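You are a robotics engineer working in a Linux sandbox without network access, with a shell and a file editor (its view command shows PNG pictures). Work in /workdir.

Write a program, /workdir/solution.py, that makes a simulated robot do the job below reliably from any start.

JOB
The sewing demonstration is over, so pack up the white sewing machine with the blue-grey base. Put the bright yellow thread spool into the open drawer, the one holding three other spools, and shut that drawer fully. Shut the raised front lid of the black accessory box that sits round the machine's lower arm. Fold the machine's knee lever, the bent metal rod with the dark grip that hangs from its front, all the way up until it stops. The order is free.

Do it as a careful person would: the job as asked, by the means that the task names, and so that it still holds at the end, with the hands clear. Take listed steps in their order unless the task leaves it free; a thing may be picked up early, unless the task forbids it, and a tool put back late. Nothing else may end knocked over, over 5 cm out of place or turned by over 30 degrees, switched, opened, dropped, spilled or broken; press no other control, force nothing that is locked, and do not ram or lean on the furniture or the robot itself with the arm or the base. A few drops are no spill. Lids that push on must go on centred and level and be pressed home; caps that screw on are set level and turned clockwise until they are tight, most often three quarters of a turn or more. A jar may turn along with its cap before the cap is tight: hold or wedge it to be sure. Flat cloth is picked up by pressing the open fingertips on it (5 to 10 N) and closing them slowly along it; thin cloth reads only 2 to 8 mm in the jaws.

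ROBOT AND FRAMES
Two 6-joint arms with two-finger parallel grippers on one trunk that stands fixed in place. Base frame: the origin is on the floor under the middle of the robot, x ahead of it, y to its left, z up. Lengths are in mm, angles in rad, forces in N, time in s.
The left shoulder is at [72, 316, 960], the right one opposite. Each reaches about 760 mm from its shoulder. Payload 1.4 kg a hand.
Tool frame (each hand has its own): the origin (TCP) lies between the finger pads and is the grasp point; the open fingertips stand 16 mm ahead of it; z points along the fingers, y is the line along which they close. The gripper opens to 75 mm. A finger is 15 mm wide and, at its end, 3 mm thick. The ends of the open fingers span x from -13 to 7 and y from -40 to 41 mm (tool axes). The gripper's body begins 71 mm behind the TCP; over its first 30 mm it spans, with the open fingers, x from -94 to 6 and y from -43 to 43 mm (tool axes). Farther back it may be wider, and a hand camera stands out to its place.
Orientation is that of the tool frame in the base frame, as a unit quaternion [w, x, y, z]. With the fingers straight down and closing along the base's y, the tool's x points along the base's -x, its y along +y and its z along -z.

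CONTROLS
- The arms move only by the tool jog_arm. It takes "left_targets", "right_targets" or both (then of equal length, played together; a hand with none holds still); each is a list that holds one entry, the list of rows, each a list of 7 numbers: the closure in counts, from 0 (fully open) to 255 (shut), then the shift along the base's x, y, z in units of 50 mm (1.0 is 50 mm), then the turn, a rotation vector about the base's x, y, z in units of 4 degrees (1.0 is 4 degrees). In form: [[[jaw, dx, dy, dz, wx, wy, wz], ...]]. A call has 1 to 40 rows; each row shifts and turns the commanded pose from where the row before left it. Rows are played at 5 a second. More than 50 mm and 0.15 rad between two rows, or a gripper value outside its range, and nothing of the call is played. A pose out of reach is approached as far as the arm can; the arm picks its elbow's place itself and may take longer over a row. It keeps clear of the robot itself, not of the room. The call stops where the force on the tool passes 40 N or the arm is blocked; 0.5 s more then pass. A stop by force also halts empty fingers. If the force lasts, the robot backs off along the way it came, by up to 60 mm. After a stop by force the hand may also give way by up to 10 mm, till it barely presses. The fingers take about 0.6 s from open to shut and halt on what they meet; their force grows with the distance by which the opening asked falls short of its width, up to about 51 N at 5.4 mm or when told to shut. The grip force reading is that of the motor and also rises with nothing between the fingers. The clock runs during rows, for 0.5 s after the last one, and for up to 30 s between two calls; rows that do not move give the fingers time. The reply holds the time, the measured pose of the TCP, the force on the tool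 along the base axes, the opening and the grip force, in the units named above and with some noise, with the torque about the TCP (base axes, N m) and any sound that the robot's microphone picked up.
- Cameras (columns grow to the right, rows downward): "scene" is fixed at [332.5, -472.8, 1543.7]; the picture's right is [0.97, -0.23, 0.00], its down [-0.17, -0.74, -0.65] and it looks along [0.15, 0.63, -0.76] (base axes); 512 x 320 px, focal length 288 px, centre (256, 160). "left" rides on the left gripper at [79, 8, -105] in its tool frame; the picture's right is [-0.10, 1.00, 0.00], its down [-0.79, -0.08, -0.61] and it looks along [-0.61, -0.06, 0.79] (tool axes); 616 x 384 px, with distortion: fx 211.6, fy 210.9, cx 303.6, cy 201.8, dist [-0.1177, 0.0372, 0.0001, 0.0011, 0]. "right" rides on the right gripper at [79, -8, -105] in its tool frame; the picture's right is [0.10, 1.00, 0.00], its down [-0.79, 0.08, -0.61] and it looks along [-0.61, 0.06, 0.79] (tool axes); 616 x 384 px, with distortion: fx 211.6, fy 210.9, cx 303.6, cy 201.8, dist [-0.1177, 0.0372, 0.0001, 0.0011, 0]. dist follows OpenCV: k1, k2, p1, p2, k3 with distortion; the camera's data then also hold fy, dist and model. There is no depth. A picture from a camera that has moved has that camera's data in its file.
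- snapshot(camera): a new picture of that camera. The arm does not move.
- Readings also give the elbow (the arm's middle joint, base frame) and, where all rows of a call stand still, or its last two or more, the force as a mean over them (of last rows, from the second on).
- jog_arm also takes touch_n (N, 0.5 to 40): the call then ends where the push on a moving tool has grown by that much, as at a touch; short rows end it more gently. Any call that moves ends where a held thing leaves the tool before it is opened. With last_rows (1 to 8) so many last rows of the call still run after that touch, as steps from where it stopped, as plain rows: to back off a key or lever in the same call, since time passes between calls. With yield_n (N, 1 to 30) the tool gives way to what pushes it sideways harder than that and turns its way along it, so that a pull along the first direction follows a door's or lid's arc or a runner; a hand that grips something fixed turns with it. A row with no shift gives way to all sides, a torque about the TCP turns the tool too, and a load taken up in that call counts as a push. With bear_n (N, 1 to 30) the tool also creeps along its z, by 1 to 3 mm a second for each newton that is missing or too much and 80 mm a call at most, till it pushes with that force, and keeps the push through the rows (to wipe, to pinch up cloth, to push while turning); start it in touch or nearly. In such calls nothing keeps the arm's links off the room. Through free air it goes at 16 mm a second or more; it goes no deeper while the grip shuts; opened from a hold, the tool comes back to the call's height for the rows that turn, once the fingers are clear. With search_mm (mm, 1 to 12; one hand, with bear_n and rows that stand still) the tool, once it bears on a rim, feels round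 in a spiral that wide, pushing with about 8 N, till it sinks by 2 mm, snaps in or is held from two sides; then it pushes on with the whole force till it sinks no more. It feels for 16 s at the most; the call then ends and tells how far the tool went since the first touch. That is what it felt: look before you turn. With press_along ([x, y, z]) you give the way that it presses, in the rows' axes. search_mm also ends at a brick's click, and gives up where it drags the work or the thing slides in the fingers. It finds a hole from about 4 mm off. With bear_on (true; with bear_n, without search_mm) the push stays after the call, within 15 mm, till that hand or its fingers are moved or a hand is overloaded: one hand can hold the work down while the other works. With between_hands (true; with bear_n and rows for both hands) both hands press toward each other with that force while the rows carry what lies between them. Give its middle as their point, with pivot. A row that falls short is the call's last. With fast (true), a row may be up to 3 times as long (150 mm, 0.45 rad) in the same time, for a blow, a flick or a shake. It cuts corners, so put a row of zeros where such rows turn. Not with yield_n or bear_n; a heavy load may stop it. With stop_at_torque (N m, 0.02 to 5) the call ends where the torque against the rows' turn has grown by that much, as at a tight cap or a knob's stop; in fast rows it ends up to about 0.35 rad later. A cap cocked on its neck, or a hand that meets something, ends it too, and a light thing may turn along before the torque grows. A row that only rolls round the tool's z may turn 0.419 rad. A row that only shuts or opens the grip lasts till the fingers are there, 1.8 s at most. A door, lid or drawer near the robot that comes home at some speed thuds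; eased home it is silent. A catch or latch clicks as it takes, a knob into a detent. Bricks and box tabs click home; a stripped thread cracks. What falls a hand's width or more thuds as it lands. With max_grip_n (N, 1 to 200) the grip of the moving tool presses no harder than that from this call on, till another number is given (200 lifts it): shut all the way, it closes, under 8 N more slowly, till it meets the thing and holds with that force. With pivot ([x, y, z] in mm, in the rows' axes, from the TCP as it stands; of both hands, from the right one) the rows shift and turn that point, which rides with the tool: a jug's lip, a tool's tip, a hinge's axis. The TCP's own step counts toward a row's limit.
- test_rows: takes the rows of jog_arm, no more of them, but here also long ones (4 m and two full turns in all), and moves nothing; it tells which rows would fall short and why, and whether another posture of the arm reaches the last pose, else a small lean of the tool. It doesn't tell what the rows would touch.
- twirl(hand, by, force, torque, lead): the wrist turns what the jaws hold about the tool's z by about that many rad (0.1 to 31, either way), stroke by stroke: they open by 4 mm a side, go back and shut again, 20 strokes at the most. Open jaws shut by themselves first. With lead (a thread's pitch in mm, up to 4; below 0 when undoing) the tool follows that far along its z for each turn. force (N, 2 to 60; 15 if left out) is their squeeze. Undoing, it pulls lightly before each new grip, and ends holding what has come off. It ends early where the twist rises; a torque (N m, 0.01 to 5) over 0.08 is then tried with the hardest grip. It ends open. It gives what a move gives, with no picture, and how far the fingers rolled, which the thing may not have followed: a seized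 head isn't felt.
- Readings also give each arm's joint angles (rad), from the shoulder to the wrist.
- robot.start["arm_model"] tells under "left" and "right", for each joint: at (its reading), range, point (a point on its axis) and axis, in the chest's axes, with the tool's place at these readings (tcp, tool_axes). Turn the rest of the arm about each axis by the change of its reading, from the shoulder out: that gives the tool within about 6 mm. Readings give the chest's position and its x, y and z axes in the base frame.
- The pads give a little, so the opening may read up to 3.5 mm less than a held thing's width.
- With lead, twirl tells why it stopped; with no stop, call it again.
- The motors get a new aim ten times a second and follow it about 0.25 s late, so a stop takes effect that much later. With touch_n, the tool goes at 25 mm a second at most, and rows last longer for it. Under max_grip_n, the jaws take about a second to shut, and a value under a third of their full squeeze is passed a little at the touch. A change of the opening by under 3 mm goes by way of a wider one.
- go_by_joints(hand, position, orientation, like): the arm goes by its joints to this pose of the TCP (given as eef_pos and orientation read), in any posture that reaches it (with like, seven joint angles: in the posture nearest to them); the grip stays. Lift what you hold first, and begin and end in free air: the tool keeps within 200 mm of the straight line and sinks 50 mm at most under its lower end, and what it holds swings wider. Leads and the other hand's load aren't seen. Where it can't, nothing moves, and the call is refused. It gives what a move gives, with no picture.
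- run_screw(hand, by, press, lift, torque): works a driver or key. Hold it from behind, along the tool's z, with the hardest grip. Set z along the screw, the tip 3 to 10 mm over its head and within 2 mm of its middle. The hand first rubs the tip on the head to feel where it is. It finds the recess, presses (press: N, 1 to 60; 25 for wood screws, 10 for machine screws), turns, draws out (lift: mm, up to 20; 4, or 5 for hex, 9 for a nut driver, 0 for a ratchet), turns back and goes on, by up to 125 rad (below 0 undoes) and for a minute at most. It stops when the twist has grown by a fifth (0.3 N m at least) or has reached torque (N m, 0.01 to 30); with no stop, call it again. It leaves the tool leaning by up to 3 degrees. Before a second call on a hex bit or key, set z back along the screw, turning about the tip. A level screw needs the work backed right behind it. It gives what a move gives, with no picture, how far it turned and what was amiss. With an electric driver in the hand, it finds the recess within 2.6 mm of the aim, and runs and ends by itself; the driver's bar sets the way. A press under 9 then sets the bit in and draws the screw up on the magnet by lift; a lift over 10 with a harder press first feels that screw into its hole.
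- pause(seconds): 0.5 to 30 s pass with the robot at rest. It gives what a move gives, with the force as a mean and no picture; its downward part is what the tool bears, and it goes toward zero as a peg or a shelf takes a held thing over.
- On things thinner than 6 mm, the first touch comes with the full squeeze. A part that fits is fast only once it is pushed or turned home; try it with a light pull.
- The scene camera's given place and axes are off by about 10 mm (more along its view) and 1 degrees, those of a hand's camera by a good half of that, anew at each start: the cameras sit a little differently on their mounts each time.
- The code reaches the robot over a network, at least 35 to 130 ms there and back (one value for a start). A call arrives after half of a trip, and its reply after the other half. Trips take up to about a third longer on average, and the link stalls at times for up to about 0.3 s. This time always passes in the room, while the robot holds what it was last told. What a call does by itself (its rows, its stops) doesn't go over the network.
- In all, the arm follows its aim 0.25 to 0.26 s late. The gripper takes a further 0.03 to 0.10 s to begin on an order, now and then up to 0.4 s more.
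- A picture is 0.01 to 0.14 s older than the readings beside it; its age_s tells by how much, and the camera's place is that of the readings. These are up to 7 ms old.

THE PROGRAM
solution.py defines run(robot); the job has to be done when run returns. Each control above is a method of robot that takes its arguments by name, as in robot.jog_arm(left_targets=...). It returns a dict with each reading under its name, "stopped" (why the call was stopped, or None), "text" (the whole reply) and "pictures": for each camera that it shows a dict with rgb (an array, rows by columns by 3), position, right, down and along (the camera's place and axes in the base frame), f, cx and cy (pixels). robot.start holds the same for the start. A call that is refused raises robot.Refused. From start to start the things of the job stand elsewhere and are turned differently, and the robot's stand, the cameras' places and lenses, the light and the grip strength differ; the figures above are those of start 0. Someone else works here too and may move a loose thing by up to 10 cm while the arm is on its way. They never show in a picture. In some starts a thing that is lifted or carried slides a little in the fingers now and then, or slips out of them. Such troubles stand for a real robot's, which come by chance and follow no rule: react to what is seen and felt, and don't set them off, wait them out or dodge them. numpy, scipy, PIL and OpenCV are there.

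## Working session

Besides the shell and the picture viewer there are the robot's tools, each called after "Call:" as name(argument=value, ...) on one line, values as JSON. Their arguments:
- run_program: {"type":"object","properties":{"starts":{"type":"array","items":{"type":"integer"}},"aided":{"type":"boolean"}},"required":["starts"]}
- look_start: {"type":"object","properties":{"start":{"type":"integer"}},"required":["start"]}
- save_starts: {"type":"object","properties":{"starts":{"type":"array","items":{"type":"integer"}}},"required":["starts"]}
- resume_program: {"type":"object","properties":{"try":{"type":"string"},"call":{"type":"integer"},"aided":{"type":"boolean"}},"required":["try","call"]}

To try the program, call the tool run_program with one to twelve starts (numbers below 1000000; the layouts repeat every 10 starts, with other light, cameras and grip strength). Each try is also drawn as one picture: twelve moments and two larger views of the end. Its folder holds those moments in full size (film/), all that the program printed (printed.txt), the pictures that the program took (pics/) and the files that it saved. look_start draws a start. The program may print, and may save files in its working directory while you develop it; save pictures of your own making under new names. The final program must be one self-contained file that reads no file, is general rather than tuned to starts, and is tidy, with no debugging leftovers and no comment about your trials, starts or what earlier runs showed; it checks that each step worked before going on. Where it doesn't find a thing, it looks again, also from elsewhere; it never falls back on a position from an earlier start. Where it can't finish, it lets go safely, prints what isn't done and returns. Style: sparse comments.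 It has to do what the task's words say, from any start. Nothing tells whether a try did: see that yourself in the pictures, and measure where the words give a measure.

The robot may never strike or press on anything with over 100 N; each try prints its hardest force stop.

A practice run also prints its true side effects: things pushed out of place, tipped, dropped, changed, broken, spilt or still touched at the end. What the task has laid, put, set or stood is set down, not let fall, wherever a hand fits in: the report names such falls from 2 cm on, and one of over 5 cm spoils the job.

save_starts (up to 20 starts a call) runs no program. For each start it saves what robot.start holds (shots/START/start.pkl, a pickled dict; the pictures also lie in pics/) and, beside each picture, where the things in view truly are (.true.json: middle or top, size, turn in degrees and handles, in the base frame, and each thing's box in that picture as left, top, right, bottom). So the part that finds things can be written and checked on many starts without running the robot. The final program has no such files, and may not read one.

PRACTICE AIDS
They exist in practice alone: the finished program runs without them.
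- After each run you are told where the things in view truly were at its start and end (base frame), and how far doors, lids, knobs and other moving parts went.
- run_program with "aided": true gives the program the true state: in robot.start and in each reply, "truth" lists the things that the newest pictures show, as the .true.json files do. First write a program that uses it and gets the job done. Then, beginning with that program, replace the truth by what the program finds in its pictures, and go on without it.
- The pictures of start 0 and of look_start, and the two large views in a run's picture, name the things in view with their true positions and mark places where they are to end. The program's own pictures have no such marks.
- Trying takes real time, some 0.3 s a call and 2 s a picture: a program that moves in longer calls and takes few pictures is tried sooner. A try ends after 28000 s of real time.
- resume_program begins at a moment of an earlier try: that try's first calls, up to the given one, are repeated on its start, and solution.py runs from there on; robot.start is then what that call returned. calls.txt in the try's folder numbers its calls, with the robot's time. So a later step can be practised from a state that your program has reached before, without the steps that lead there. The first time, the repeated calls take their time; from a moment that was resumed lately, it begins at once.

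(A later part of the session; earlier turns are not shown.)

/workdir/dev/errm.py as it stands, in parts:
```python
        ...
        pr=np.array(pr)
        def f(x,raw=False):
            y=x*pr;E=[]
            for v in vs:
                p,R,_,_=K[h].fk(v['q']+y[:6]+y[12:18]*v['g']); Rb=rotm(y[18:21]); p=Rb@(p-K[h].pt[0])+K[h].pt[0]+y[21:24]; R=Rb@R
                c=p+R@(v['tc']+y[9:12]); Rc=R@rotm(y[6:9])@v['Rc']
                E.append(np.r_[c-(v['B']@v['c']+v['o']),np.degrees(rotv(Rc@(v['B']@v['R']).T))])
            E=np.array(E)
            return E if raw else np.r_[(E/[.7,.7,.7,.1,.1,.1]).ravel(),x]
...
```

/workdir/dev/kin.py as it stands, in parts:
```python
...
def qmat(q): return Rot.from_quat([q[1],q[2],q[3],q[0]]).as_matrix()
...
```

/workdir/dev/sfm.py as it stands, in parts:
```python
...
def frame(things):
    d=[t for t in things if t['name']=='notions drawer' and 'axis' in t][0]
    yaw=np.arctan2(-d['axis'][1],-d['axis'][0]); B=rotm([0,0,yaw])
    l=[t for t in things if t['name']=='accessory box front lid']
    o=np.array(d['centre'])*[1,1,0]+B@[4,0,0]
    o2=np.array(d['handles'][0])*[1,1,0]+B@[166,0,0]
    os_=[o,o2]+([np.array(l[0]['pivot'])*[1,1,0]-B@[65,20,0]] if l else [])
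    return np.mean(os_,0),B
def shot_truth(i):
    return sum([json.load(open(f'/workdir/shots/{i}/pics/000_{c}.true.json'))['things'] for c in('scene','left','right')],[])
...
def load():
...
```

View /workdir/v/a.png

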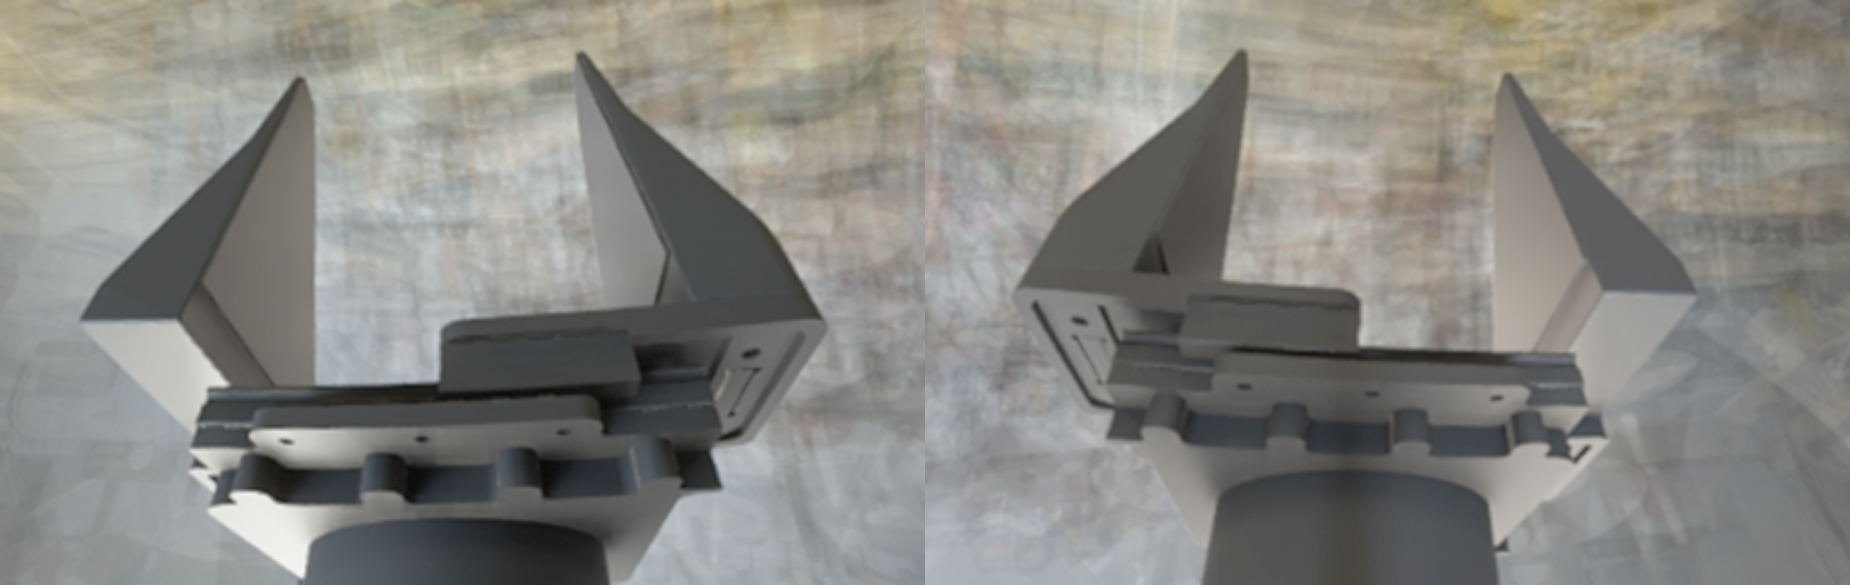

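```bash
mkdir -p /workdir/src; cd /workdir/src; cat > a_geom.py <<'E'
"""Pack up the sewing machine: stow the spool, shut drawer and lid, fold the knee lever.

Planning is done in the bench frame (x into the bench, y to its left, z up, origin under
the middle of the open drawer). Edges of the bench and of the fingers in the pictures give
that frame, the arms' joint errors and the cameras' mounts.
"""
from itertools import product

import cv2
import numpy as np
from scipy.optimize import least_squares
from scipy.spatial.transform import Rotation

X, Y, Z = np.eye(3)
HANDS = ("left", "right")


class Failed(Exception):
    """A step did not work."""


# ---------------------------------------------------------------- poses (4 x 4 matrices)

def turn(vector):
    vector = np.asarray(vector, float)
    matrices = Rotation.from_rotvec(vector.reshape(-1, 3)).as_matrix()
    return matrices.reshape(vector.shape + (3,))


def about(axis, angle):
    return turn(np.asarray(angle, float)[..., None] * axis)


def pose(rotation=np.eye(3), place=np.zeros(3)):
    place = np.asarray(place, float)
    out = np.zeros(np.broadcast_shapes(rotation.shape[:-2], place.shape[:-1]) + (4, 4))
    out[..., :3, :3], out[..., :3, 3], out[..., 3, 3] = rotation, place, 1
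    return out


def carry(frame, points):
    return points @ np.swapaxes(frame[..., :3, :3], -1, -2) + frame[..., None, :3, 3]


def nudge(frame, step):
    return frame @ pose(turn(step[..., :3]), step[..., 3:])


def between(first, second):
    change = np.linalg.inv(first) @ second
    return np.r_[Rotation.from_matrix(change[:3, :3]).as_rotvec(), change[:3, 3]]


def attitude(heading, lean, roll=0):
    """Tool axes from degrees: fingers lean from straight down toward the heading."""
    return (about(Z, np.radians(heading)) @ about(Y, np.radians(180 - np.asarray(lean)))
            @ about(Z, np.radians(roll)))


def unit(vectors):
    return vectors / np.maximum(np.linalg.norm(vectors, axis=-1, keepdims=True), 1e-9)


def grid(*axes):
    return np.array(list(product(*axes)), float).T


def along(corners, spacing):
    """Points on a polyline."""
    corners = np.asarray(corners, float)
    parts = [np.linspace(a, b, int(np.linalg.norm(b - a) / spacing) + 1, endpoint=False)
             for a, b in zip(corners, corners[1:])]
    return np.vstack(parts + [corners[-1:]])


def slopes(function, steps):
    """Jacobian at zero by forward differences."""
    base = function(np.zeros(len(steps)))
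    return np.stack([(function(row) - base) / row.sum() for row in np.diag(steps)], -1)


# ---------------------------------------------------------------- the bench

TABLE_TOP, MAT_TOP, DRAWER_FLOOR = 800, 808, 634
DRAWER_FACE, DRAWER_TRAVEL = -146, 150
LID_HINGE, LID_WIDTH, LID_SPAN, LID_RAISED = np.array([65, 0, 858]), 36, (-60, 100), 100
LEVER_PIVOT, LEVER_RADIUS, LEVER_FOLDED = np.array([73, -203, 851]), 5, 80
LEVER_BENDS = np.array([(0, 0, 0), (-110, 0, 0), (-145, 0, -5), (-179, 0, -29),
                        (-192, 0, -89), (-193, 0, -151), (-186, 0, -218), (-180, 0, -300)])

# Boxes: x from, x to, y from, y to, z from, z to.
MAT = (1, 289, -348, 252, TABLE_TOP, MAT_TOP)
MACHINE_BASE = (63, 230, -255, 97, MAT_TOP, 828)
FURNITURE = [
    MAT,
    (-19, 600, -1500, 318, 775, TABLE_TOP),
    (-560, -19, -1500, -305, 776, TABLE_TOP),   # side table
    (-520, -19, -1500, -335, 0, 776),
    (4, 600, -1500, 271, 752, 775),             # apron
    (4, 600, 172, 271, 0, 752),
    (4, 600, -1500, -172, 600, 752),
    (35, 600, 318, 385, 770, 798),              # ledge
    (-47, 600, 410, 2000, 795, 830),            # left table
    (-15, 600, 440, 2000, 0, 795),
]
MACHINE = [
    MACHINE_BASE,
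    (105, 185, -125, 95, 828, 889),             # lower arm
    (85, 205, -237, -125, 828, 890),            # pillar
    (92, 200, -232, -125, 890, 1010),
    (92, 200, -262, 85, 1010, 1095),            # upper arm
    (100, 190, 0, 85, 970, 1010),               # head
    (125, 165, 40, 75, 889, 970),               # needle
    (76, 100, -172, -78, 1015, 1110),           # stitch controls
]
ACCESSORY_BOX = (66, 215, -62, 104, 828, 860)
CLUTTER = [
    (85, 360, 300, 415, 798, 842),              # glasses, sockets
    (-6, 134, 478, 1000, 830, 940),             # cartons
    (140, 600, 430, 2000, 830, 880),
    (215, 600, 480, 2000, 830, 1120),           # old machines
    (40, 400, 170, 355, 1140, 1500),            # lamps
    (190, 400, -160, 30, 1150, 1500),
    (180, 400, -560, -370, TABLE_TOP, 1500),
    (400, 600, -1500, 2000, TABLE_TOP, 2000),   # shelves
]
DRAWER_FRONT = [(DRAWER_FACE, -128, -169, 169, 622, 752), (-168, -146, -42, 42, 708, 742)]
DRAWER_TRAY = [(-128, 150, 150, 158, 622, 721), (-128, 150, -158, -150, 622, 721),
               (-128, 150, -150, 150, 622, DRAWER_FLOOR)]
DRAWER_CONTENTS = [(-72, -28, 50, 128, 634, 701), (-38, -2, -9, 27, 634, 678),
                   (-28, 8, -61, -25, 634, 678), (-18, 18, -113, -77, 634, 678)]

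# Edges: from, to, way to the brighter side, side that they are seen from.
FIXED_EDGES = [
    ((1, -340, 801), (1, 245, 801), -X, Z),
    ((252, 8, 800), (252, 60, 800), Y, Y), ((252, 205, 800), (252, 282, 800), Y, Y),
    ((252, 8, 806), (252, 60, 806), Y, -Y), ((252, 205, 806), (252, 282, 806), Y, -Y),
    ((-348, 8, 800), (-348, 282, 800), -Y, -Y), ((-348, 8, 806), (-348, 282, 806), -Y, Y),
    ((289, -340, 806), (289, 245, 806), X, Z),
    ((-19, -295, 774), (-19, 310, 774), Z, -X),
    ((318, -15, 800), (318, 30, 800), -Y, Z),
    ((-400, -305, 799), (-30, -305, 799), -Y, Z),
    ((3, 271, 450), (3, 271, 760), -Y, -Y),
    ((66, -55, 828), (66, 75, 828), -Z, -X),
]
DRAWER_EDGES = [
    ((-128, -162, 752), (-128, 162, 752), -X, Z),
    ((-146, -162, 626), (-146, 162, 626), Z, -X),
    ((-146, 169, 632), (-146, 169, 745), -Y, -Y), ((-146, -169, 632), (-146, -169, 745), Y, Y),
    ((-120, 158, 721), (-10, 158, 721), -Y, -Y), ((-120, -158, 721), (-10, -158, 721), Y, Y),
]


def slid(boxes, shift):
    return [(b[0] + shift, b[1] + shift, *b[2:]) for b in boxes]


def lever_points(angle, points=LEVER_BENDS):
    return LEVER_PIVOT + np.asarray(points) @ about(Y, np.radians(angle)).T


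def box_distance(points, boxes):
    """Signed distance from each point to the nearest box."""
    x, y, z = np.moveaxis(points, -1, 0).astype(np.float32, order="C")
    nearest = np.full(x.shape, np.inf, np.float32)
    for x0, x1, y0, y1, z0, z1 in np.float32(boxes):
        a, b, c = np.maximum(x0 - x, x - x1), np.maximum(y0 - y, y - y1), np.maximum(z0 - z, z - z1)
        outside = np.sqrt(np.maximum(a, 0) ** 2 + np.maximum(b, 0) ** 2 + np.maximum(c, 0) ** 2)
        nearest = np.minimum(nearest, outside + np.minimum(np.maximum(np.maximum(a, b), c), 0))
    return nearest


def hidden(points, eye, boxes):
    boxes = np.asarray(boxes, float)
    ray = (eye - points + 1e-6)[:, None]
    low = (boxes[:, 0::2] + 2.5 - points[:, None]) / ray
    high = (boxes[:, 1::2] - 2.5 - points[:, None]) / ray
    enter, leave = np.minimum(low, high).max(-1), np.maximum(low, high).min(-1)
    return ((enter < leave) & (leave > 0) & (enter < 1)).any(1)


def edge_marks(edges, eye, shift=0):
    """Rows of a point on an edge, one beside it on the edge and one on the bright side."""
    marks = []
    for start, end, bright, facing in edges:
        points = along([start, end], 9) + shift * X
        points = points[unit(eye - points) @ facing > 0.05]
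        marks.append(np.stack([points, points + unit(np.subtract(end, start)), points + bright], 1))
    return np.vstack(marks)


# ---------------------------------------------------------------- the arms' build

FULL_OPENING, FINGERTIP = 75, 16
SHOULDER, UPPER_ARM, FOREARM = np.array([20, 0, 41]), 264 * Z, np.array([245, 0, 60])
WRIST, WRIST_TO_TCP = -74 * Z, np.array([44, 0, 166.3])
SAG = np.radians([0, 0.05, 0.07, 0.3, 0, 0])    # per N m


def forward(q):
    """Tool pose and the places of shoulder, elbow and both wrist joints, from the arm's foot."""
    a, b, c, d, e, f = np.moveaxis(q, -1, 0)
    swing = about(Z, a)
    hand = swing @ about(Y, b + c + d - np.pi)
    links = [swing @ SHOULDER, swing @ about(Y, b) @ UPPER_ARM,
             swing @ about(Y, b + c - np.pi / 2) @ FOREARM, hand @ WRIST]
    joints = np.cumsum(np.stack(links, -2), -2)
    axes = hand @ about(X, np.pi / 2 - e) @ about(Z, -f) * [-1, 1, -1]
    return pose(axes, joints[..., 3, :] + axes @ WRIST_TO_TCP), joints


def inverse(tool):
    """Joint angles for tool poses; NaN where they are out of reach."""
    wrist = tool[..., :3, 3] - tool[..., :3, :3] @ WRIST_TO_TCP
    a = np.arctan2(wrist[..., 1], wrist[..., 0])
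    m = about(Z, -a) @ tool[..., :3, :3] * [-1, 1, -1]
    pitch = np.arctan2(m[..., 0, 2], m[..., 2, 2])
    out = np.hypot(wrist[..., 0], wrist[..., 1]) - SHOULDER[0] - WRIST[2] * np.sin(pitch)
    up = wrist[..., 2] - SHOULDER[2] - WRIST[2] * np.cos(pitch)
    upper, fore = UPPER_ARM[2], np.linalg.norm(FOREARM)
    cosine = (out ** 2 + up ** 2 - upper ** 2 - fore ** 2) / (2 * upper * fore)
    bend = np.arccos(np.where(abs(cosine) <= 1, cosine, np.nan))
    b = np.arctan2(out, up) - np.arctan2(fore * np.sin(bend), upper + fore * np.cos(bend))
    c = bend + np.arctan2(FOREARM[2], FOREARM[0])
    e = np.pi / 2 + np.arcsin(np.clip(m[..., 1, 2], -1, 1))
    return np.stack([a, b, c, pitch + np.pi - b - c, e, -np.arctan2(m[..., 1, 0], m[..., 1, 1])], -1)


def sag(q):
    tool, joints = forward(q)
    out = np.vstack([joints[:3], tool[:3, 3]]) @ about(Z, q[0])[:, 0]
    weights = np.array([0, 12, 14, 5])
    return SAG * np.r_[0, [weights[i:] @ (out[i:] - out[i]) / 1000 for i in range(3)], 0, 0]

E
cat > b_vision.py <<'E'

# ---------------------------------------------------------------- pictures

class Picture:
    def __init__(self, name, data):
        self.name = name
        self.rgb = np.asarray(data["rgb"], np.float32)
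        self.focal = np.array([data["f"], data.get("fy", data["f"])])
        self.centre = np.array([data["cx"], data["cy"]])
        self.lens = np.asarray(data.get("dist", np.zeros(5)), float)
        self.open = np.ones(self.rgb.shape[:2], np.float32)
        self.pose = np.eye(4)
        self.tone = np.sqrt(self.rgb[..., 0] + 20)
        self.gradients = {}

    def project(self, points, camera=None):
        camera = self.pose if camera is None else camera
        local = (points - camera[:3, 3]) @ camera[:3, :3]
        flat = np.clip(local[..., :2] / np.maximum(local[..., 2:], 1e-3), -5, 5)
        square = (flat ** 2).sum(-1, keepdims=True)
        k1, k2, p1, p2, k3 = self.lens
        gain = 1 + square * (k1 + square * (k2 + square * k3)) + 2 * (flat @ [p2, p1])[..., None]
        return (flat * gain + square * [p2, p1]) * self.focal + self.centre

    @staticmethod
    def read(image, pixels):
        pixels = np.clip(pixels, -9, 9999).astype(np.float32)
        values = cv2.remap(image, pixels.reshape(-1, pixels.shape[-2], 2), None, cv2.INTER_LINEAR)
        return values.reshape(pixels.shape[:-1] + image.shape[2:])

    def shows(self, points, boxes):
        return ((self.read(self.open, self.project(points)) > 0.99)
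                & ~hidden(points, self.pose[:3, 3], boxes))

    def normals(self, marks, camera=None):
        at, beside, bright = np.moveaxis(self.project(marks, camera), -2, 0)
        normals = unit((beside - at)[..., ::-1] * [1, -1])
        return normals * np.sign((normals * (bright - at)).sum(-1, keepdims=True))

    def contrast(self, pixels, normals, blur=0.8):
        """How clearly the picture brightens along the normals, from -1 to 1."""
        if blur not in self.gradients:
            down, right = np.gradient(cv2.GaussianBlur(self.tone, (0, 0), blur))
            self.gradients[blur] = np.dstack([right, down]) * np.float32(blur + 0.7)
        gradient = self.read(self.gradients[blur], pixels)
        size = np.linalg.norm(gradient, axis=-1) + 1e-6
        return ((gradient * normals).sum(-1) / size) ** 3 * size / (size + 0.8)

    def colours(self, blur):
        return np.moveaxis(cv2.GaussianBlur(self.rgb, (0, 0), blur) + 3, -1, 0)


def fit_edges(pixels_of, normals, contrast, rng):
    """Six camera parameters (unit prior) that lay model edges on the picture's edges.

    Returns them with their covariance and the share of the edge points found.
    """
    base, motion = pixels_of(np.zeros(6)), slopes(pixels_of, [0.05] * 6)
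    across = np.einsum("na,nak->nk", normals, motion)
    stiffness = across.T @ across / len(across)
    crowd = np.zeros((1, 6))
    for spread, blur in ((60, 5.0), (5, 3.0), (3, 2.0), (1.5, 1.2)):
        shape = np.linalg.cholesky(np.linalg.inv(0.7 * np.eye(6) + stiffness / spread ** 2))
        crowd = np.vstack([crowd, rng.choice(crowd, 2500) + rng.normal(size=(2500, 6)) @ shape.T])
        pixels = base + np.einsum("nak,hk->hna", motion, crowd, optimize=True)
        score = contrast(pixels, normals, blur).mean(1) - 0.003 * (crowd ** 2).sum(1)
        crowd = crowd[np.argsort(-score)[:40]]
    best = crowd[0]
    for reach in (5, 4, 3, 2, 2, 2):
        steps = np.linspace(-reach, reach, 41)
        profile = contrast(pixels_of(best)[:, None] + steps[:, None] * normals[:, None],
                           normals[:, None], 0.8)
        peak = (profile * np.exp(-0.5 * (steps / reach) ** 2)).argmax(1)
        strength = profile[np.arange(len(peak)), peak]
        crest = np.maximum(profile - 0.7 * strength[:, None], 1e-9)
        crest *= abs(steps - steps[peak, None]) < 2
        offset = crest @ steps / crest.sum(1)
        weight = np.clip(strength - 0.2, 0, 1) / (1 + (offset / (0.35 * reach)) ** 2) ** 2
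        information = (across.T * weight) @ across + np.eye(6)
        best = best + np.linalg.solve(information, across.T @ (weight * offset) - best)
    return best, np.linalg.inv(information), np.mean((strength > 0.25) & (abs(offset) < 1))


def bench_guesses(picture, camera):
    """Likely bench frames (x, y, yaw), from the green mat and the wood around it."""
    cell = 8
    red, green, blue = picture.colours(1.2)
    is_mat = (green > 1.22 * red) & (green > 1.12 * blue) & (green < 150)
    is_wood = (red > 1.2 * blue) & (green > 0.72 * red) & (green > 1.1 * blue) & (red > 110)
    xs, ys = np.arange(-400, 1700, cell), np.arange(-1400, 1400, cell)
    plane = np.stack([*np.meshgrid(xs, ys), np.full((len(ys), len(xs)), MAT_TOP - 4)], -1)
    pixels = picture.project(plane, camera)
    maps = [picture.read(mask * picture.open, pixels) for mask in (is_mat, is_wood)]
    span = np.arange(-62, 63) * cell
    patch = np.stack([*np.meshgrid(span, span), np.zeros((len(span), len(span)))], -1)
    found = []
    for yaw in np.radians(np.arange(-100, 101, 2.5)):
        local = patch @ about(Z, yaw)
        to_mat, to_machine = (box_distance(local, [(*box[:4], -999, 999)])
                              for box in (MAT, MACHINE_BASE))
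        rim = (to_mat > 0) & (to_mat < 30)
        bare = (to_mat < 0) & (to_machine > 0)
        kernels = (1.0 * bare - rim - (to_machine < 0), 0.3 * rim - 0.5 * (to_mat < 0))
        score = sum(cv2.matchTemplate(m, np.float32(k), cv2.TM_CCORR) for m, k in zip(maps, kernels))
        row, column = np.unravel_index(score.argmax(), score.shape)
        found.append((score.max(), xs[column + 62], ys[row + 62], yaw))
    guesses = []
    for _, x, y, yaw in sorted(found, reverse=True):
        if all(abs(yaw - other[2]) > 0.15 for other in guesses):
            guesses.append((x, y, yaw))
    return guesses[:3]

E
cd ../dev; cat > t2.py <<'E'
exec(open('../src/a_geom.py').read()+open('../src/b_vision.py').read())
import sfm,pickle,time
np.set_printoptions(precision=1,suppress=True,linewidth=170)
for i in range(40):
    s=pickle.load(open(f'../shots/{i}/start.pkl','rb')); o,B=sfm.frame(sfm.shot_truth(i))
    if i<2:
        for h,sg in(('left',-1),('right',1)):
            q=np.array(s[h+'_joint angles'])[[0,1,3,4,5,6]]; q[[0,5]]*=sg; q[4]=np.pi/2+sg*(q[4]-np.pi/2)
            T,_=forward(q); print(T[:3,3]+s['arm_model'][h]['point'][0]+s['chest position']-s[h+'_eef_pos'],abs(T[:3,:3]-sfm.qmat(s[h+'_orientation'])).max(),abs(inverse(T)-q).max(),np.degrees(sag(q)))
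    d=s['pictures']['scene']; p=Picture('scene',d); t=time.time()
    g=bench_guesses(p,pose(np.array([d['right'],d['down'],d['along']]).T,d['position']))[0]
    print(i,np.array(g[:2])-o[:2],round(np.degrees(g[2]-np.arctan2(B[1,0],B[0,0])),1),end=' | ')
print(time.time()-t)
E
python3 t2.py
cat > fing2.py <<'E'
exec(open('../src/a_geom.py').read()+open('../src/b_vision.py').read())
import pickle
np.set_printoptions(precision=1,suppress=True,linewidth=170)
def mount(h):
    s=1 if h=='right' else -1
    return pose(Rotation.from_matrix(np.array([[.1*s,1,0],[-.79,.08*s,-.61],[-.61,.06*s,.79]]).T).as_matrix(),[79,-8*s,-104.5])
G=[]
for f in('003_start2','003_start4'):
    log=pickle.load(open(f'../runs/{f}/log.pkl','rb'))[3]
    for h in HANDS: G.append((h,75,[Picture(h,x[2]['pictures'][h]) for x in log if x[0]==h][::2]))
log=pickle.load(open('../runs/004_start1/log.pkl','rb'))[3]
for w,ks in((75,(0,3,5,9,15)),(36.9,(1,)),(0.1,(2,13))): G.append(('right',w,[Picture('right',log[k][2]['pictures']['right']) for k in ks]))
for i in range(40):
    s=pickle.load(open(f'../shots/{i}/start.pkl','rb'))
    for h in HANDS: G.append((h,75,[Picture(h,s['pictures'][h])]))
cam=mount('right'); cam[:3,3]+=[4.2,4.4,-12.2]; p=G[1][2][0]
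chains=[[(1222,278,1,-37.5),(1247,90,1,-37.5),(1245,52,1,-37.5)],[(1238,53,0,5),(1200,100,0,6),(1068,208,0,6),(1015,290,0,6),(1085,402,2,-71)],[(1232,281,0,6),(1355,292,0,6),(1361,335,0,6)],
 [(1600,408,2,-63),(1695,292,0,6),(1675,260,0,6),(1545,130,0,6),(1512,76,0,5)],[(1504,74,1,37.5),(1496,100,1,37.5),(1497,335,1,37.5)]]
P=[];side=[];seg=[]
for k,c in enumerate(chains):
    for j,(u,v,ax,val) in enumerate(c):
        uv=np.array([(u-925+.5)/2.5-.5+120,(v+.5)/2.5-.5+150])
        P.append(least_squares(lambda x:np.r_[p.project(x,cam)-uv,x[ax]-val],[0,0,-30.]).x); side.append(-1 if k<3 else 1)
        if j: seg.append((len(P)-2,len(P)-1))
P=np.array(P); side=np.array(side); P0=P.copy(); print(P.T)
W=[]
for a,b in seg:
    n=max(2,int(np.linalg.norm(p.project(P[a],cam)-p.project(P[b],cam))/4))
    for t in (np.arange(n)+.5)/n:
        w=np.zeros((2,len(P))); w[0,[a,b]]=1-t,t; w[1,[a,b]]=1-t-.01,t+.01; W.append(w)
W=np.array(W)
def marks(P,h,w):
    m=W@((P+np.outer(side,Y)*(w-75)/2)*[1,1 if h=='right' else -1,1]); return np.concatenate([m,m[:,:1]+[.3,.5,.7]],1)
L=np.zeros((6,6)); L[range(6),range(6)]=[.01]*3+[4,4,9]
rng=np.random.default_rng(0)
for it in range(3):
    obs=[];Zs=[]
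    for gi,(h,w,ps) in enumerate(G):
        m=marks(P,h,w); c0=mount(h); nn=ps[0].normals(m,c0); con=lambda a,b,c:np.mean([abs(q.contrast(a,b,c)) for q in ps],0)
        if gi in(5,6): z=Zs[4];sh=1
        else: z,_,sh=fit_edges(lambda z:ps[0].project(m[:,0],nudge(c0,L@z)),nn,con,rng)
        if sh<(0.45 if it==0 else 0.55) and gi>6: continue
        c=nudge(c0,L@z); nn=ps[0].normals(m,c); st=np.linspace(-2.5,2.5,51); uv=ps[0].project(m[:,0],c)
        pr=con(uv[:,None]+st[:,None]*nn[:,None],nn[:,None],.8); cr=np.maximum(pr-.8*pr.max(1,keepdims=True),1e-9); off=cr@st/cr.sum(1)
        if gi not in(5,6): Zs.append(z)
        obs.append((h,w,uv+off[:,None]*nn,nn,np.clip(pr.max(1)-.2,0,1)*(3 if gi<7 else 1),len(Zs)-1))
    def f(x):
        Q=x[:P.size].reshape(-1,3); zz=x[P.size:].reshape(-1,6)
        r=np.concatenate([((p.project(marks(Q,h,w)[:,0],nudge(mount(h),L@zz[k]))-uv)*nn).sum(1)*wt for h,w,uv,nn,wt,k in obs])
        r=r/(1+(r/.3)**2)**.25*3
        return np.r_[r,zz.ravel(),(Q-P0).ravel()/8,(Q[[1,2],1]+37.5)*5,(Q[[16,17],1]-37.5)*5,(Q[[2,3,15,16],2]-15.7)*5,(Q[[1,2,3,4]]*[1,-1,1]-Q[[17,16,15,14]]).ravel()]
    x=np.r_[P.ravel(),np.ravel(Zs)]
    for k in range(6):
        J=slopes(lambda d:f(x+d),[1e-3]*len(x)); x=x-np.linalg.solve(J.T@J+1e-2*np.eye(len(x)),J.T@f(x))
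    P=x[:P.size].reshape(-1,3); zz=x[P.size:].reshape(-1,6)@L.T*([57.3]*3+[1]*3)
    print(len(obs),zz.mean(0),zz.std(0),abs(zz).max(0)); print(P.T,flush=True)
print(zz[:5]); print([mount(G[k][0])[:3,:3]@zz[k,3:] for k in range(4)]); np.save('fing.npy',P)
E
time python3 fing2.py
```

```text
[0.2 0.3 0.1] 0.0009824885614571786 2.220446049250313e-16 [ 0.   0.3  0.3 -0.   0.   0. ]
[ 0.1 -0.4  0.2] 0.0024207917107663002 1.3322676295501878e-15 [ 0.   0.4  0.3 -0.1  0.   0. ]
0 [-18.5 -20.7] 0.0 | [-0.8 -0.1  0.2] 0.0019791433893908907 4.440892098500626e-16 [ 0.   0.4  0.3 -0.1  0.   0. ]
[-0.2 -0.2 -0.1] 0.0014083462833723538 6.661338147750939e-16 [ 0.   0.4  0.3 -0.1  0.   0. ]
1 [ -8. -13.] 0.0 | 2 [  -6. -103.] 0.0 | 3 [ 22.9 -14. ] 0.0 | 4 [-17.1   8.6] 0.0 | 5 [  0. -13.] 2.5 | 6 [14.9 19.3] 0.0 | 7 [8. 3.] 0.0 | 8 [-8. -5.] 0.0 | 9 [-30.  33.] 0.0 | 10 [-18.5   3.3] 0.0 | 11 [16.  3.] 0.0 | 12 [10. 17.] 2.5 | 13 [-1.1 18. ] 0.0 | 14 [6.9 0.6] 0.0 | 15 [16.  3.] 0.0 | 16 [-1.1 -4.7] 2.5 | 17 [  0. -29.] 0.0 | 18 [8. 3.] 0.0 | 19 [2. 9.] 0.0 | 20 [-10.5 -20.7] 0.0 | 21 [ 0. -5.] 0.0 | 22 [  2. -15.] 0.0 | 23 [-17.1 -46. ] 0.0 | 24 [14.9  0.6] 0.0 | 25 [-24. -13.] 2.5 | 26 [ 6.9 35.3] 0.0 | 27 [-8. 11.] 0.0 | 28 [320. 971.] 77.5 | 29 [-14.   9.] 0.0 | 30 [-2.5 19.3] 0.0 | 31 [ 0. 19.] 0.0 | 32 [-14.  25.] 0.0 | 33 [-17.1 -54. ] 2.5 | 34 [ -9.1 -31.4] 0.0 | 35 [-16.  11.] 0.0 | 36 [14.9 -4.7] 0.0 | 37 [-16.   3.] 0.0 | 38 [24. 11.] 0.0 | 39 [-14.   9.] 0.0 | 0.2244582176208496
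[[-44.4 -10.6   2.7   5.    6.    6.    6.  -27.5   6.    6.    6.  -35.2   6.    6.    6.    5.    9.   -0.5 -37. ]
 [-37.5 -37.5 -37.5 -38.4 -42.  -57.3 -57.7 -53.7 -22.3  -1.1   0.2  58.9  63.7  62.9  45.2  42.   37.5  37.5  37.5]
 [-25.8  20.4  20.9  16.1  -9.9 -48.8 -67.8 -71.  -62.1 -62.6 -70.8 -63.  -59.3 -51.5 -10.8  16.4  10.2  11.1 -43.3]]
85 [ 0.   0.1  0.   0.6  4.  10.6] [0.4 0.3 0.3 3.  3.5 7.5] [ 0.9  0.8  0.8  8.1 10.  29.8]
[[-47.  -15.5  15.6  -1.7  -2.2  -2.7  -3.5 -70.3  -1.3  -2.   -2.9 -35.1  -2.3  -1.3  -2.   -0.9  16.1 -13.  -51.7]
 [-39.1 -37.3 -36.6 -39.7 -44.2 -60.  -60.7 -57.  -28.7  -2.3  -1.4  62.1  62.3  61.1  44.3  39.3  36.9  37.2  36.1]
 [-13.1  20.2  16.   15.7  -7.6 -44.5 -64.6 -67.4 -59.2 -59.2 -71.2 -56.9 -57.  -49.5  -7.3  15.7  15.9  19.3 -43. ]]
77 [ 0.   0.3 -0.   0.4  2.7 14.2] [0.3 0.3 0.3 2.9 3.5 6.6] [ 1.1  1.   0.7  7.4  8.6 28.9]
[[-58.6 -15.6   9.   -3.3  -4.   -4.7  -6.4 -41.6  -2.7  -3.7  -5.2 -24.9  -3.3  -2.4  -2.9  -2.    9.1 -14.5 -52.8]
 [-39.4 -37.  -37.3 -40.5 -44.3 -60.4 -61.7 -63.2 -24.6  -2.2  -2.4  61.7  61.8  60.5  43.9  39.5  37.4  37.3  36.7]
 [-19.6  25.4  15.7  15.7  -3.2 -39.9 -59.8 -58.6 -55.2 -54.7 -64.4 -53.  -52.9 -45.3  -3.8  15.7  15.8  26.5 -31.5]]
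76 [ 0.   0.2 -0.   0.5  2.6 15.6] [0.3 0.3 0.3 2.8 3.5 6.8] [ 1.1  1.   0.9  7.   8.5 34.2]
[[-60.6 -17.3  19.8  -4.3  -4.9  -5.8  -6.9 -45.7  -3.5  -4.6  -6.2 -13.   -3.7  -3.5  -3.9  -3.1  19.5 -15.9 -51.1]
 [-39.4 -37.1 -37.3 -40.8 -44.4 -60.5 -61.5 -62.6 -24.   -2.   -2.7  61.5  61.2  60.6  43.9  40.   37.5  37.3  37.2]
 [-22.2  26.7  15.7  15.7  -1.9 -38.5 -58.8 -57.9 -54.1 -53.6 -69.5 -51.9 -52.1 -44.   -2.5  15.7  15.7  26.7 -23.5]]
[[-0.2  0.6 -0.   4.8  5.1 10.3]
 [-0.3  0.5  0.2  0.7  7.1  1.6]
 [ 0.2  0.2  0.4  0.4  6.8 24.4]
 [ 0.5  0.4  0.3 -0.6 -3.2 25.2]
 [-0.1  0.5 -0.4  4.3  4.  18.6]]
[array([-10.7,   3.7,   5.1]), array([-6.5,  1.4, -3.1]), array([-20.2,  -1.6,  15.2]), array([-12.8,   0.6,  21.9])]
real	2m34.399s
user	3m21.422s
sys	0m2.525s
```

```bash
cd /workdir/dev; python3 - <<'E'
s=open('fing2.py').read()
s=s.replace("(Q[[2,3,15,16],2]-15.7)*5","(Q[[2,16]]-Q[[3,15]])[:,[0,2]].ravel()*5,zz.mean(0)*30")
s=s.replace("        r=r/(1+(r/.3)**2)**.25*3\n","        if raw: return r\n        r=r*rw\n").replace("def f(x):","def f(x,raw=False):")
s=s.replace("for k in range(6):\n        J=","for k in range(4):\n        rw=3/np.sqrt(1+(f(x,1)/.3)**2)\n        J=")
s=s.replace("(3 if gi<7 else 1)","(6 if gi in(4,5,6) else 2 if gi<7 else 1)")
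s=s.replace("P=np.array(P); side","P=np.array(P)+[6,-1.5,-6]; side")
open('fing2.py','w').write(s)
E
time python3 fing2.py
python3 -c "
import pickle,cv2,numpy as np
ims=[]
for i in (2,23,28,33,12,17):
    s=pickle.load(open(f'../shots/{i}/start.pkl','rb'))
    im=s['pictures']['scene']['rgb'][:,:,::-1].copy()
    cv2.putText(im,str(i),(5,20),0,0.7,(0,255,255),2)
    ims.append(im)
cv2.imwrite('../v/a.png',np.vstack([np.hstack(ims[i*3:i*3+3]) for i in range(2)]))"
```

```text
[[-38.4  -4.6   8.7  11.   12.   12.   12.  -21.5  12.   12.   12.  -29.2  12.   12.   12.   11.   15.    5.5 -31. ]
 [-39.  -39.  -39.  -39.9 -43.5 -58.8 -59.2 -55.2 -23.8  -2.6  -1.3  57.4  62.2  61.4  43.7  40.5  36.   36.   36. ]
 [-31.8  14.4  14.9  10.1 -15.9 -54.8 -73.8 -77.  -68.1 -68.6 -76.8 -69.  -65.3 -57.5 -16.8  10.4   4.2   5.1 -49.3]]
87 [-0.   0.1  0.   0.6 -0.  -0.1] [0.4 0.3 0.3 3.  3.5 7.5] [ 1.   0.9  0.9  8.7 10.1 17.3]
[[-41.4  -5.7   7.8   7.8   8.    8.3   6.2 -25.1   8.9   8.1   7.4 -35.2   8.3   8.2   7.9   8.4   8.4  -3.  -45.2]
 [-39.6 -37.2 -37.5 -39.6 -44.3 -59.5 -61.2 -61.7 -25.5  -2.5  -2.4  60.8  61.7  61.5  44.4  39.3  37.5  37.1  36. ]
 [-23.2  12.5  13.6  13.6 -14.1 -51.8 -70.8 -70.3 -65.8 -65.5 -73.3 -64.2 -63.7 -55.4 -13.5  13.4  13.4  12.5 -55.2]]
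86 [-0.   0.1  0.   0.6 -0.  -0.1] [0.3 0.3 0.3 3.  3.5 7.4] [ 1.1  0.9  0.9  8.6 10.  18.7]
[[-46.6  -6.    7.6   7.6   7.7   8.    5.1 -31.3   8.8   8.4   6.6 -22.2   8.7   8.8   8.1   8.6   8.5  -4.8 -42.4]
 [-40.  -37.1 -37.5 -39.6 -44.5 -59.8 -62.  -62.5 -24.7  -2.4  -2.5  60.9  61.2  60.8  44.2  39.   37.4  37.1  36.3]
 [-27.4  12.   13.9  13.9 -13.8 -51.5 -70.4 -70.  -65.8 -65.6 -77.6 -64.1 -63.9 -55.6 -13.7  14.   14.   12.8 -45.1]]
86 [-0.   0.1  0.   0.6 -0.  -0.1] [0.4 0.3 0.3 3.  3.5 7.3] [ 1.1  0.9  0.9  8.6 10.  17.4]
[[-46.6  -6.4   7.6   7.6   7.6   7.5   5.2 -24.2   8.3   8.    7.3 -24.1   9.    9.    8.3   8.5   8.4  -5.  -42.1]
 [-39.9 -37.1 -37.4 -39.6 -44.5 -60.1 -62.  -62.5 -24.8  -2.3  -2.6  61.1  60.9  60.6  44.   39.   37.4  37.1  36.7]
 [-28.2  11.7  14.1  14.1 -13.7 -51.1 -70.4 -70.  -65.5 -65.4 -73.6 -63.9 -64.1 -55.9 -13.8  14.1  14.1  12.6 -42.7]]
[[ -0.3   0.5   0.1   3.9   2.2  -6.6]
 [ -0.3   0.6   0.1   1.6   4.5 -15.4]
 [  0.1   0.1   0.5  -0.5   3.9   7.4]
 [  0.7  -0.1   0.3   3.5  -5.6  15.3]
 [ -0.    0.6  -0.4   5.2   1.4   1.5]]
[array([ 1.9,  4.1, -6.6]), array([  6. ,   1. , -14.9]), array([-7.6, -1.2,  3.5]), array([-4.5,  4. , 15.5])]
real	1m40.159s
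user	2m16.738s
sys	0m1.748s
```

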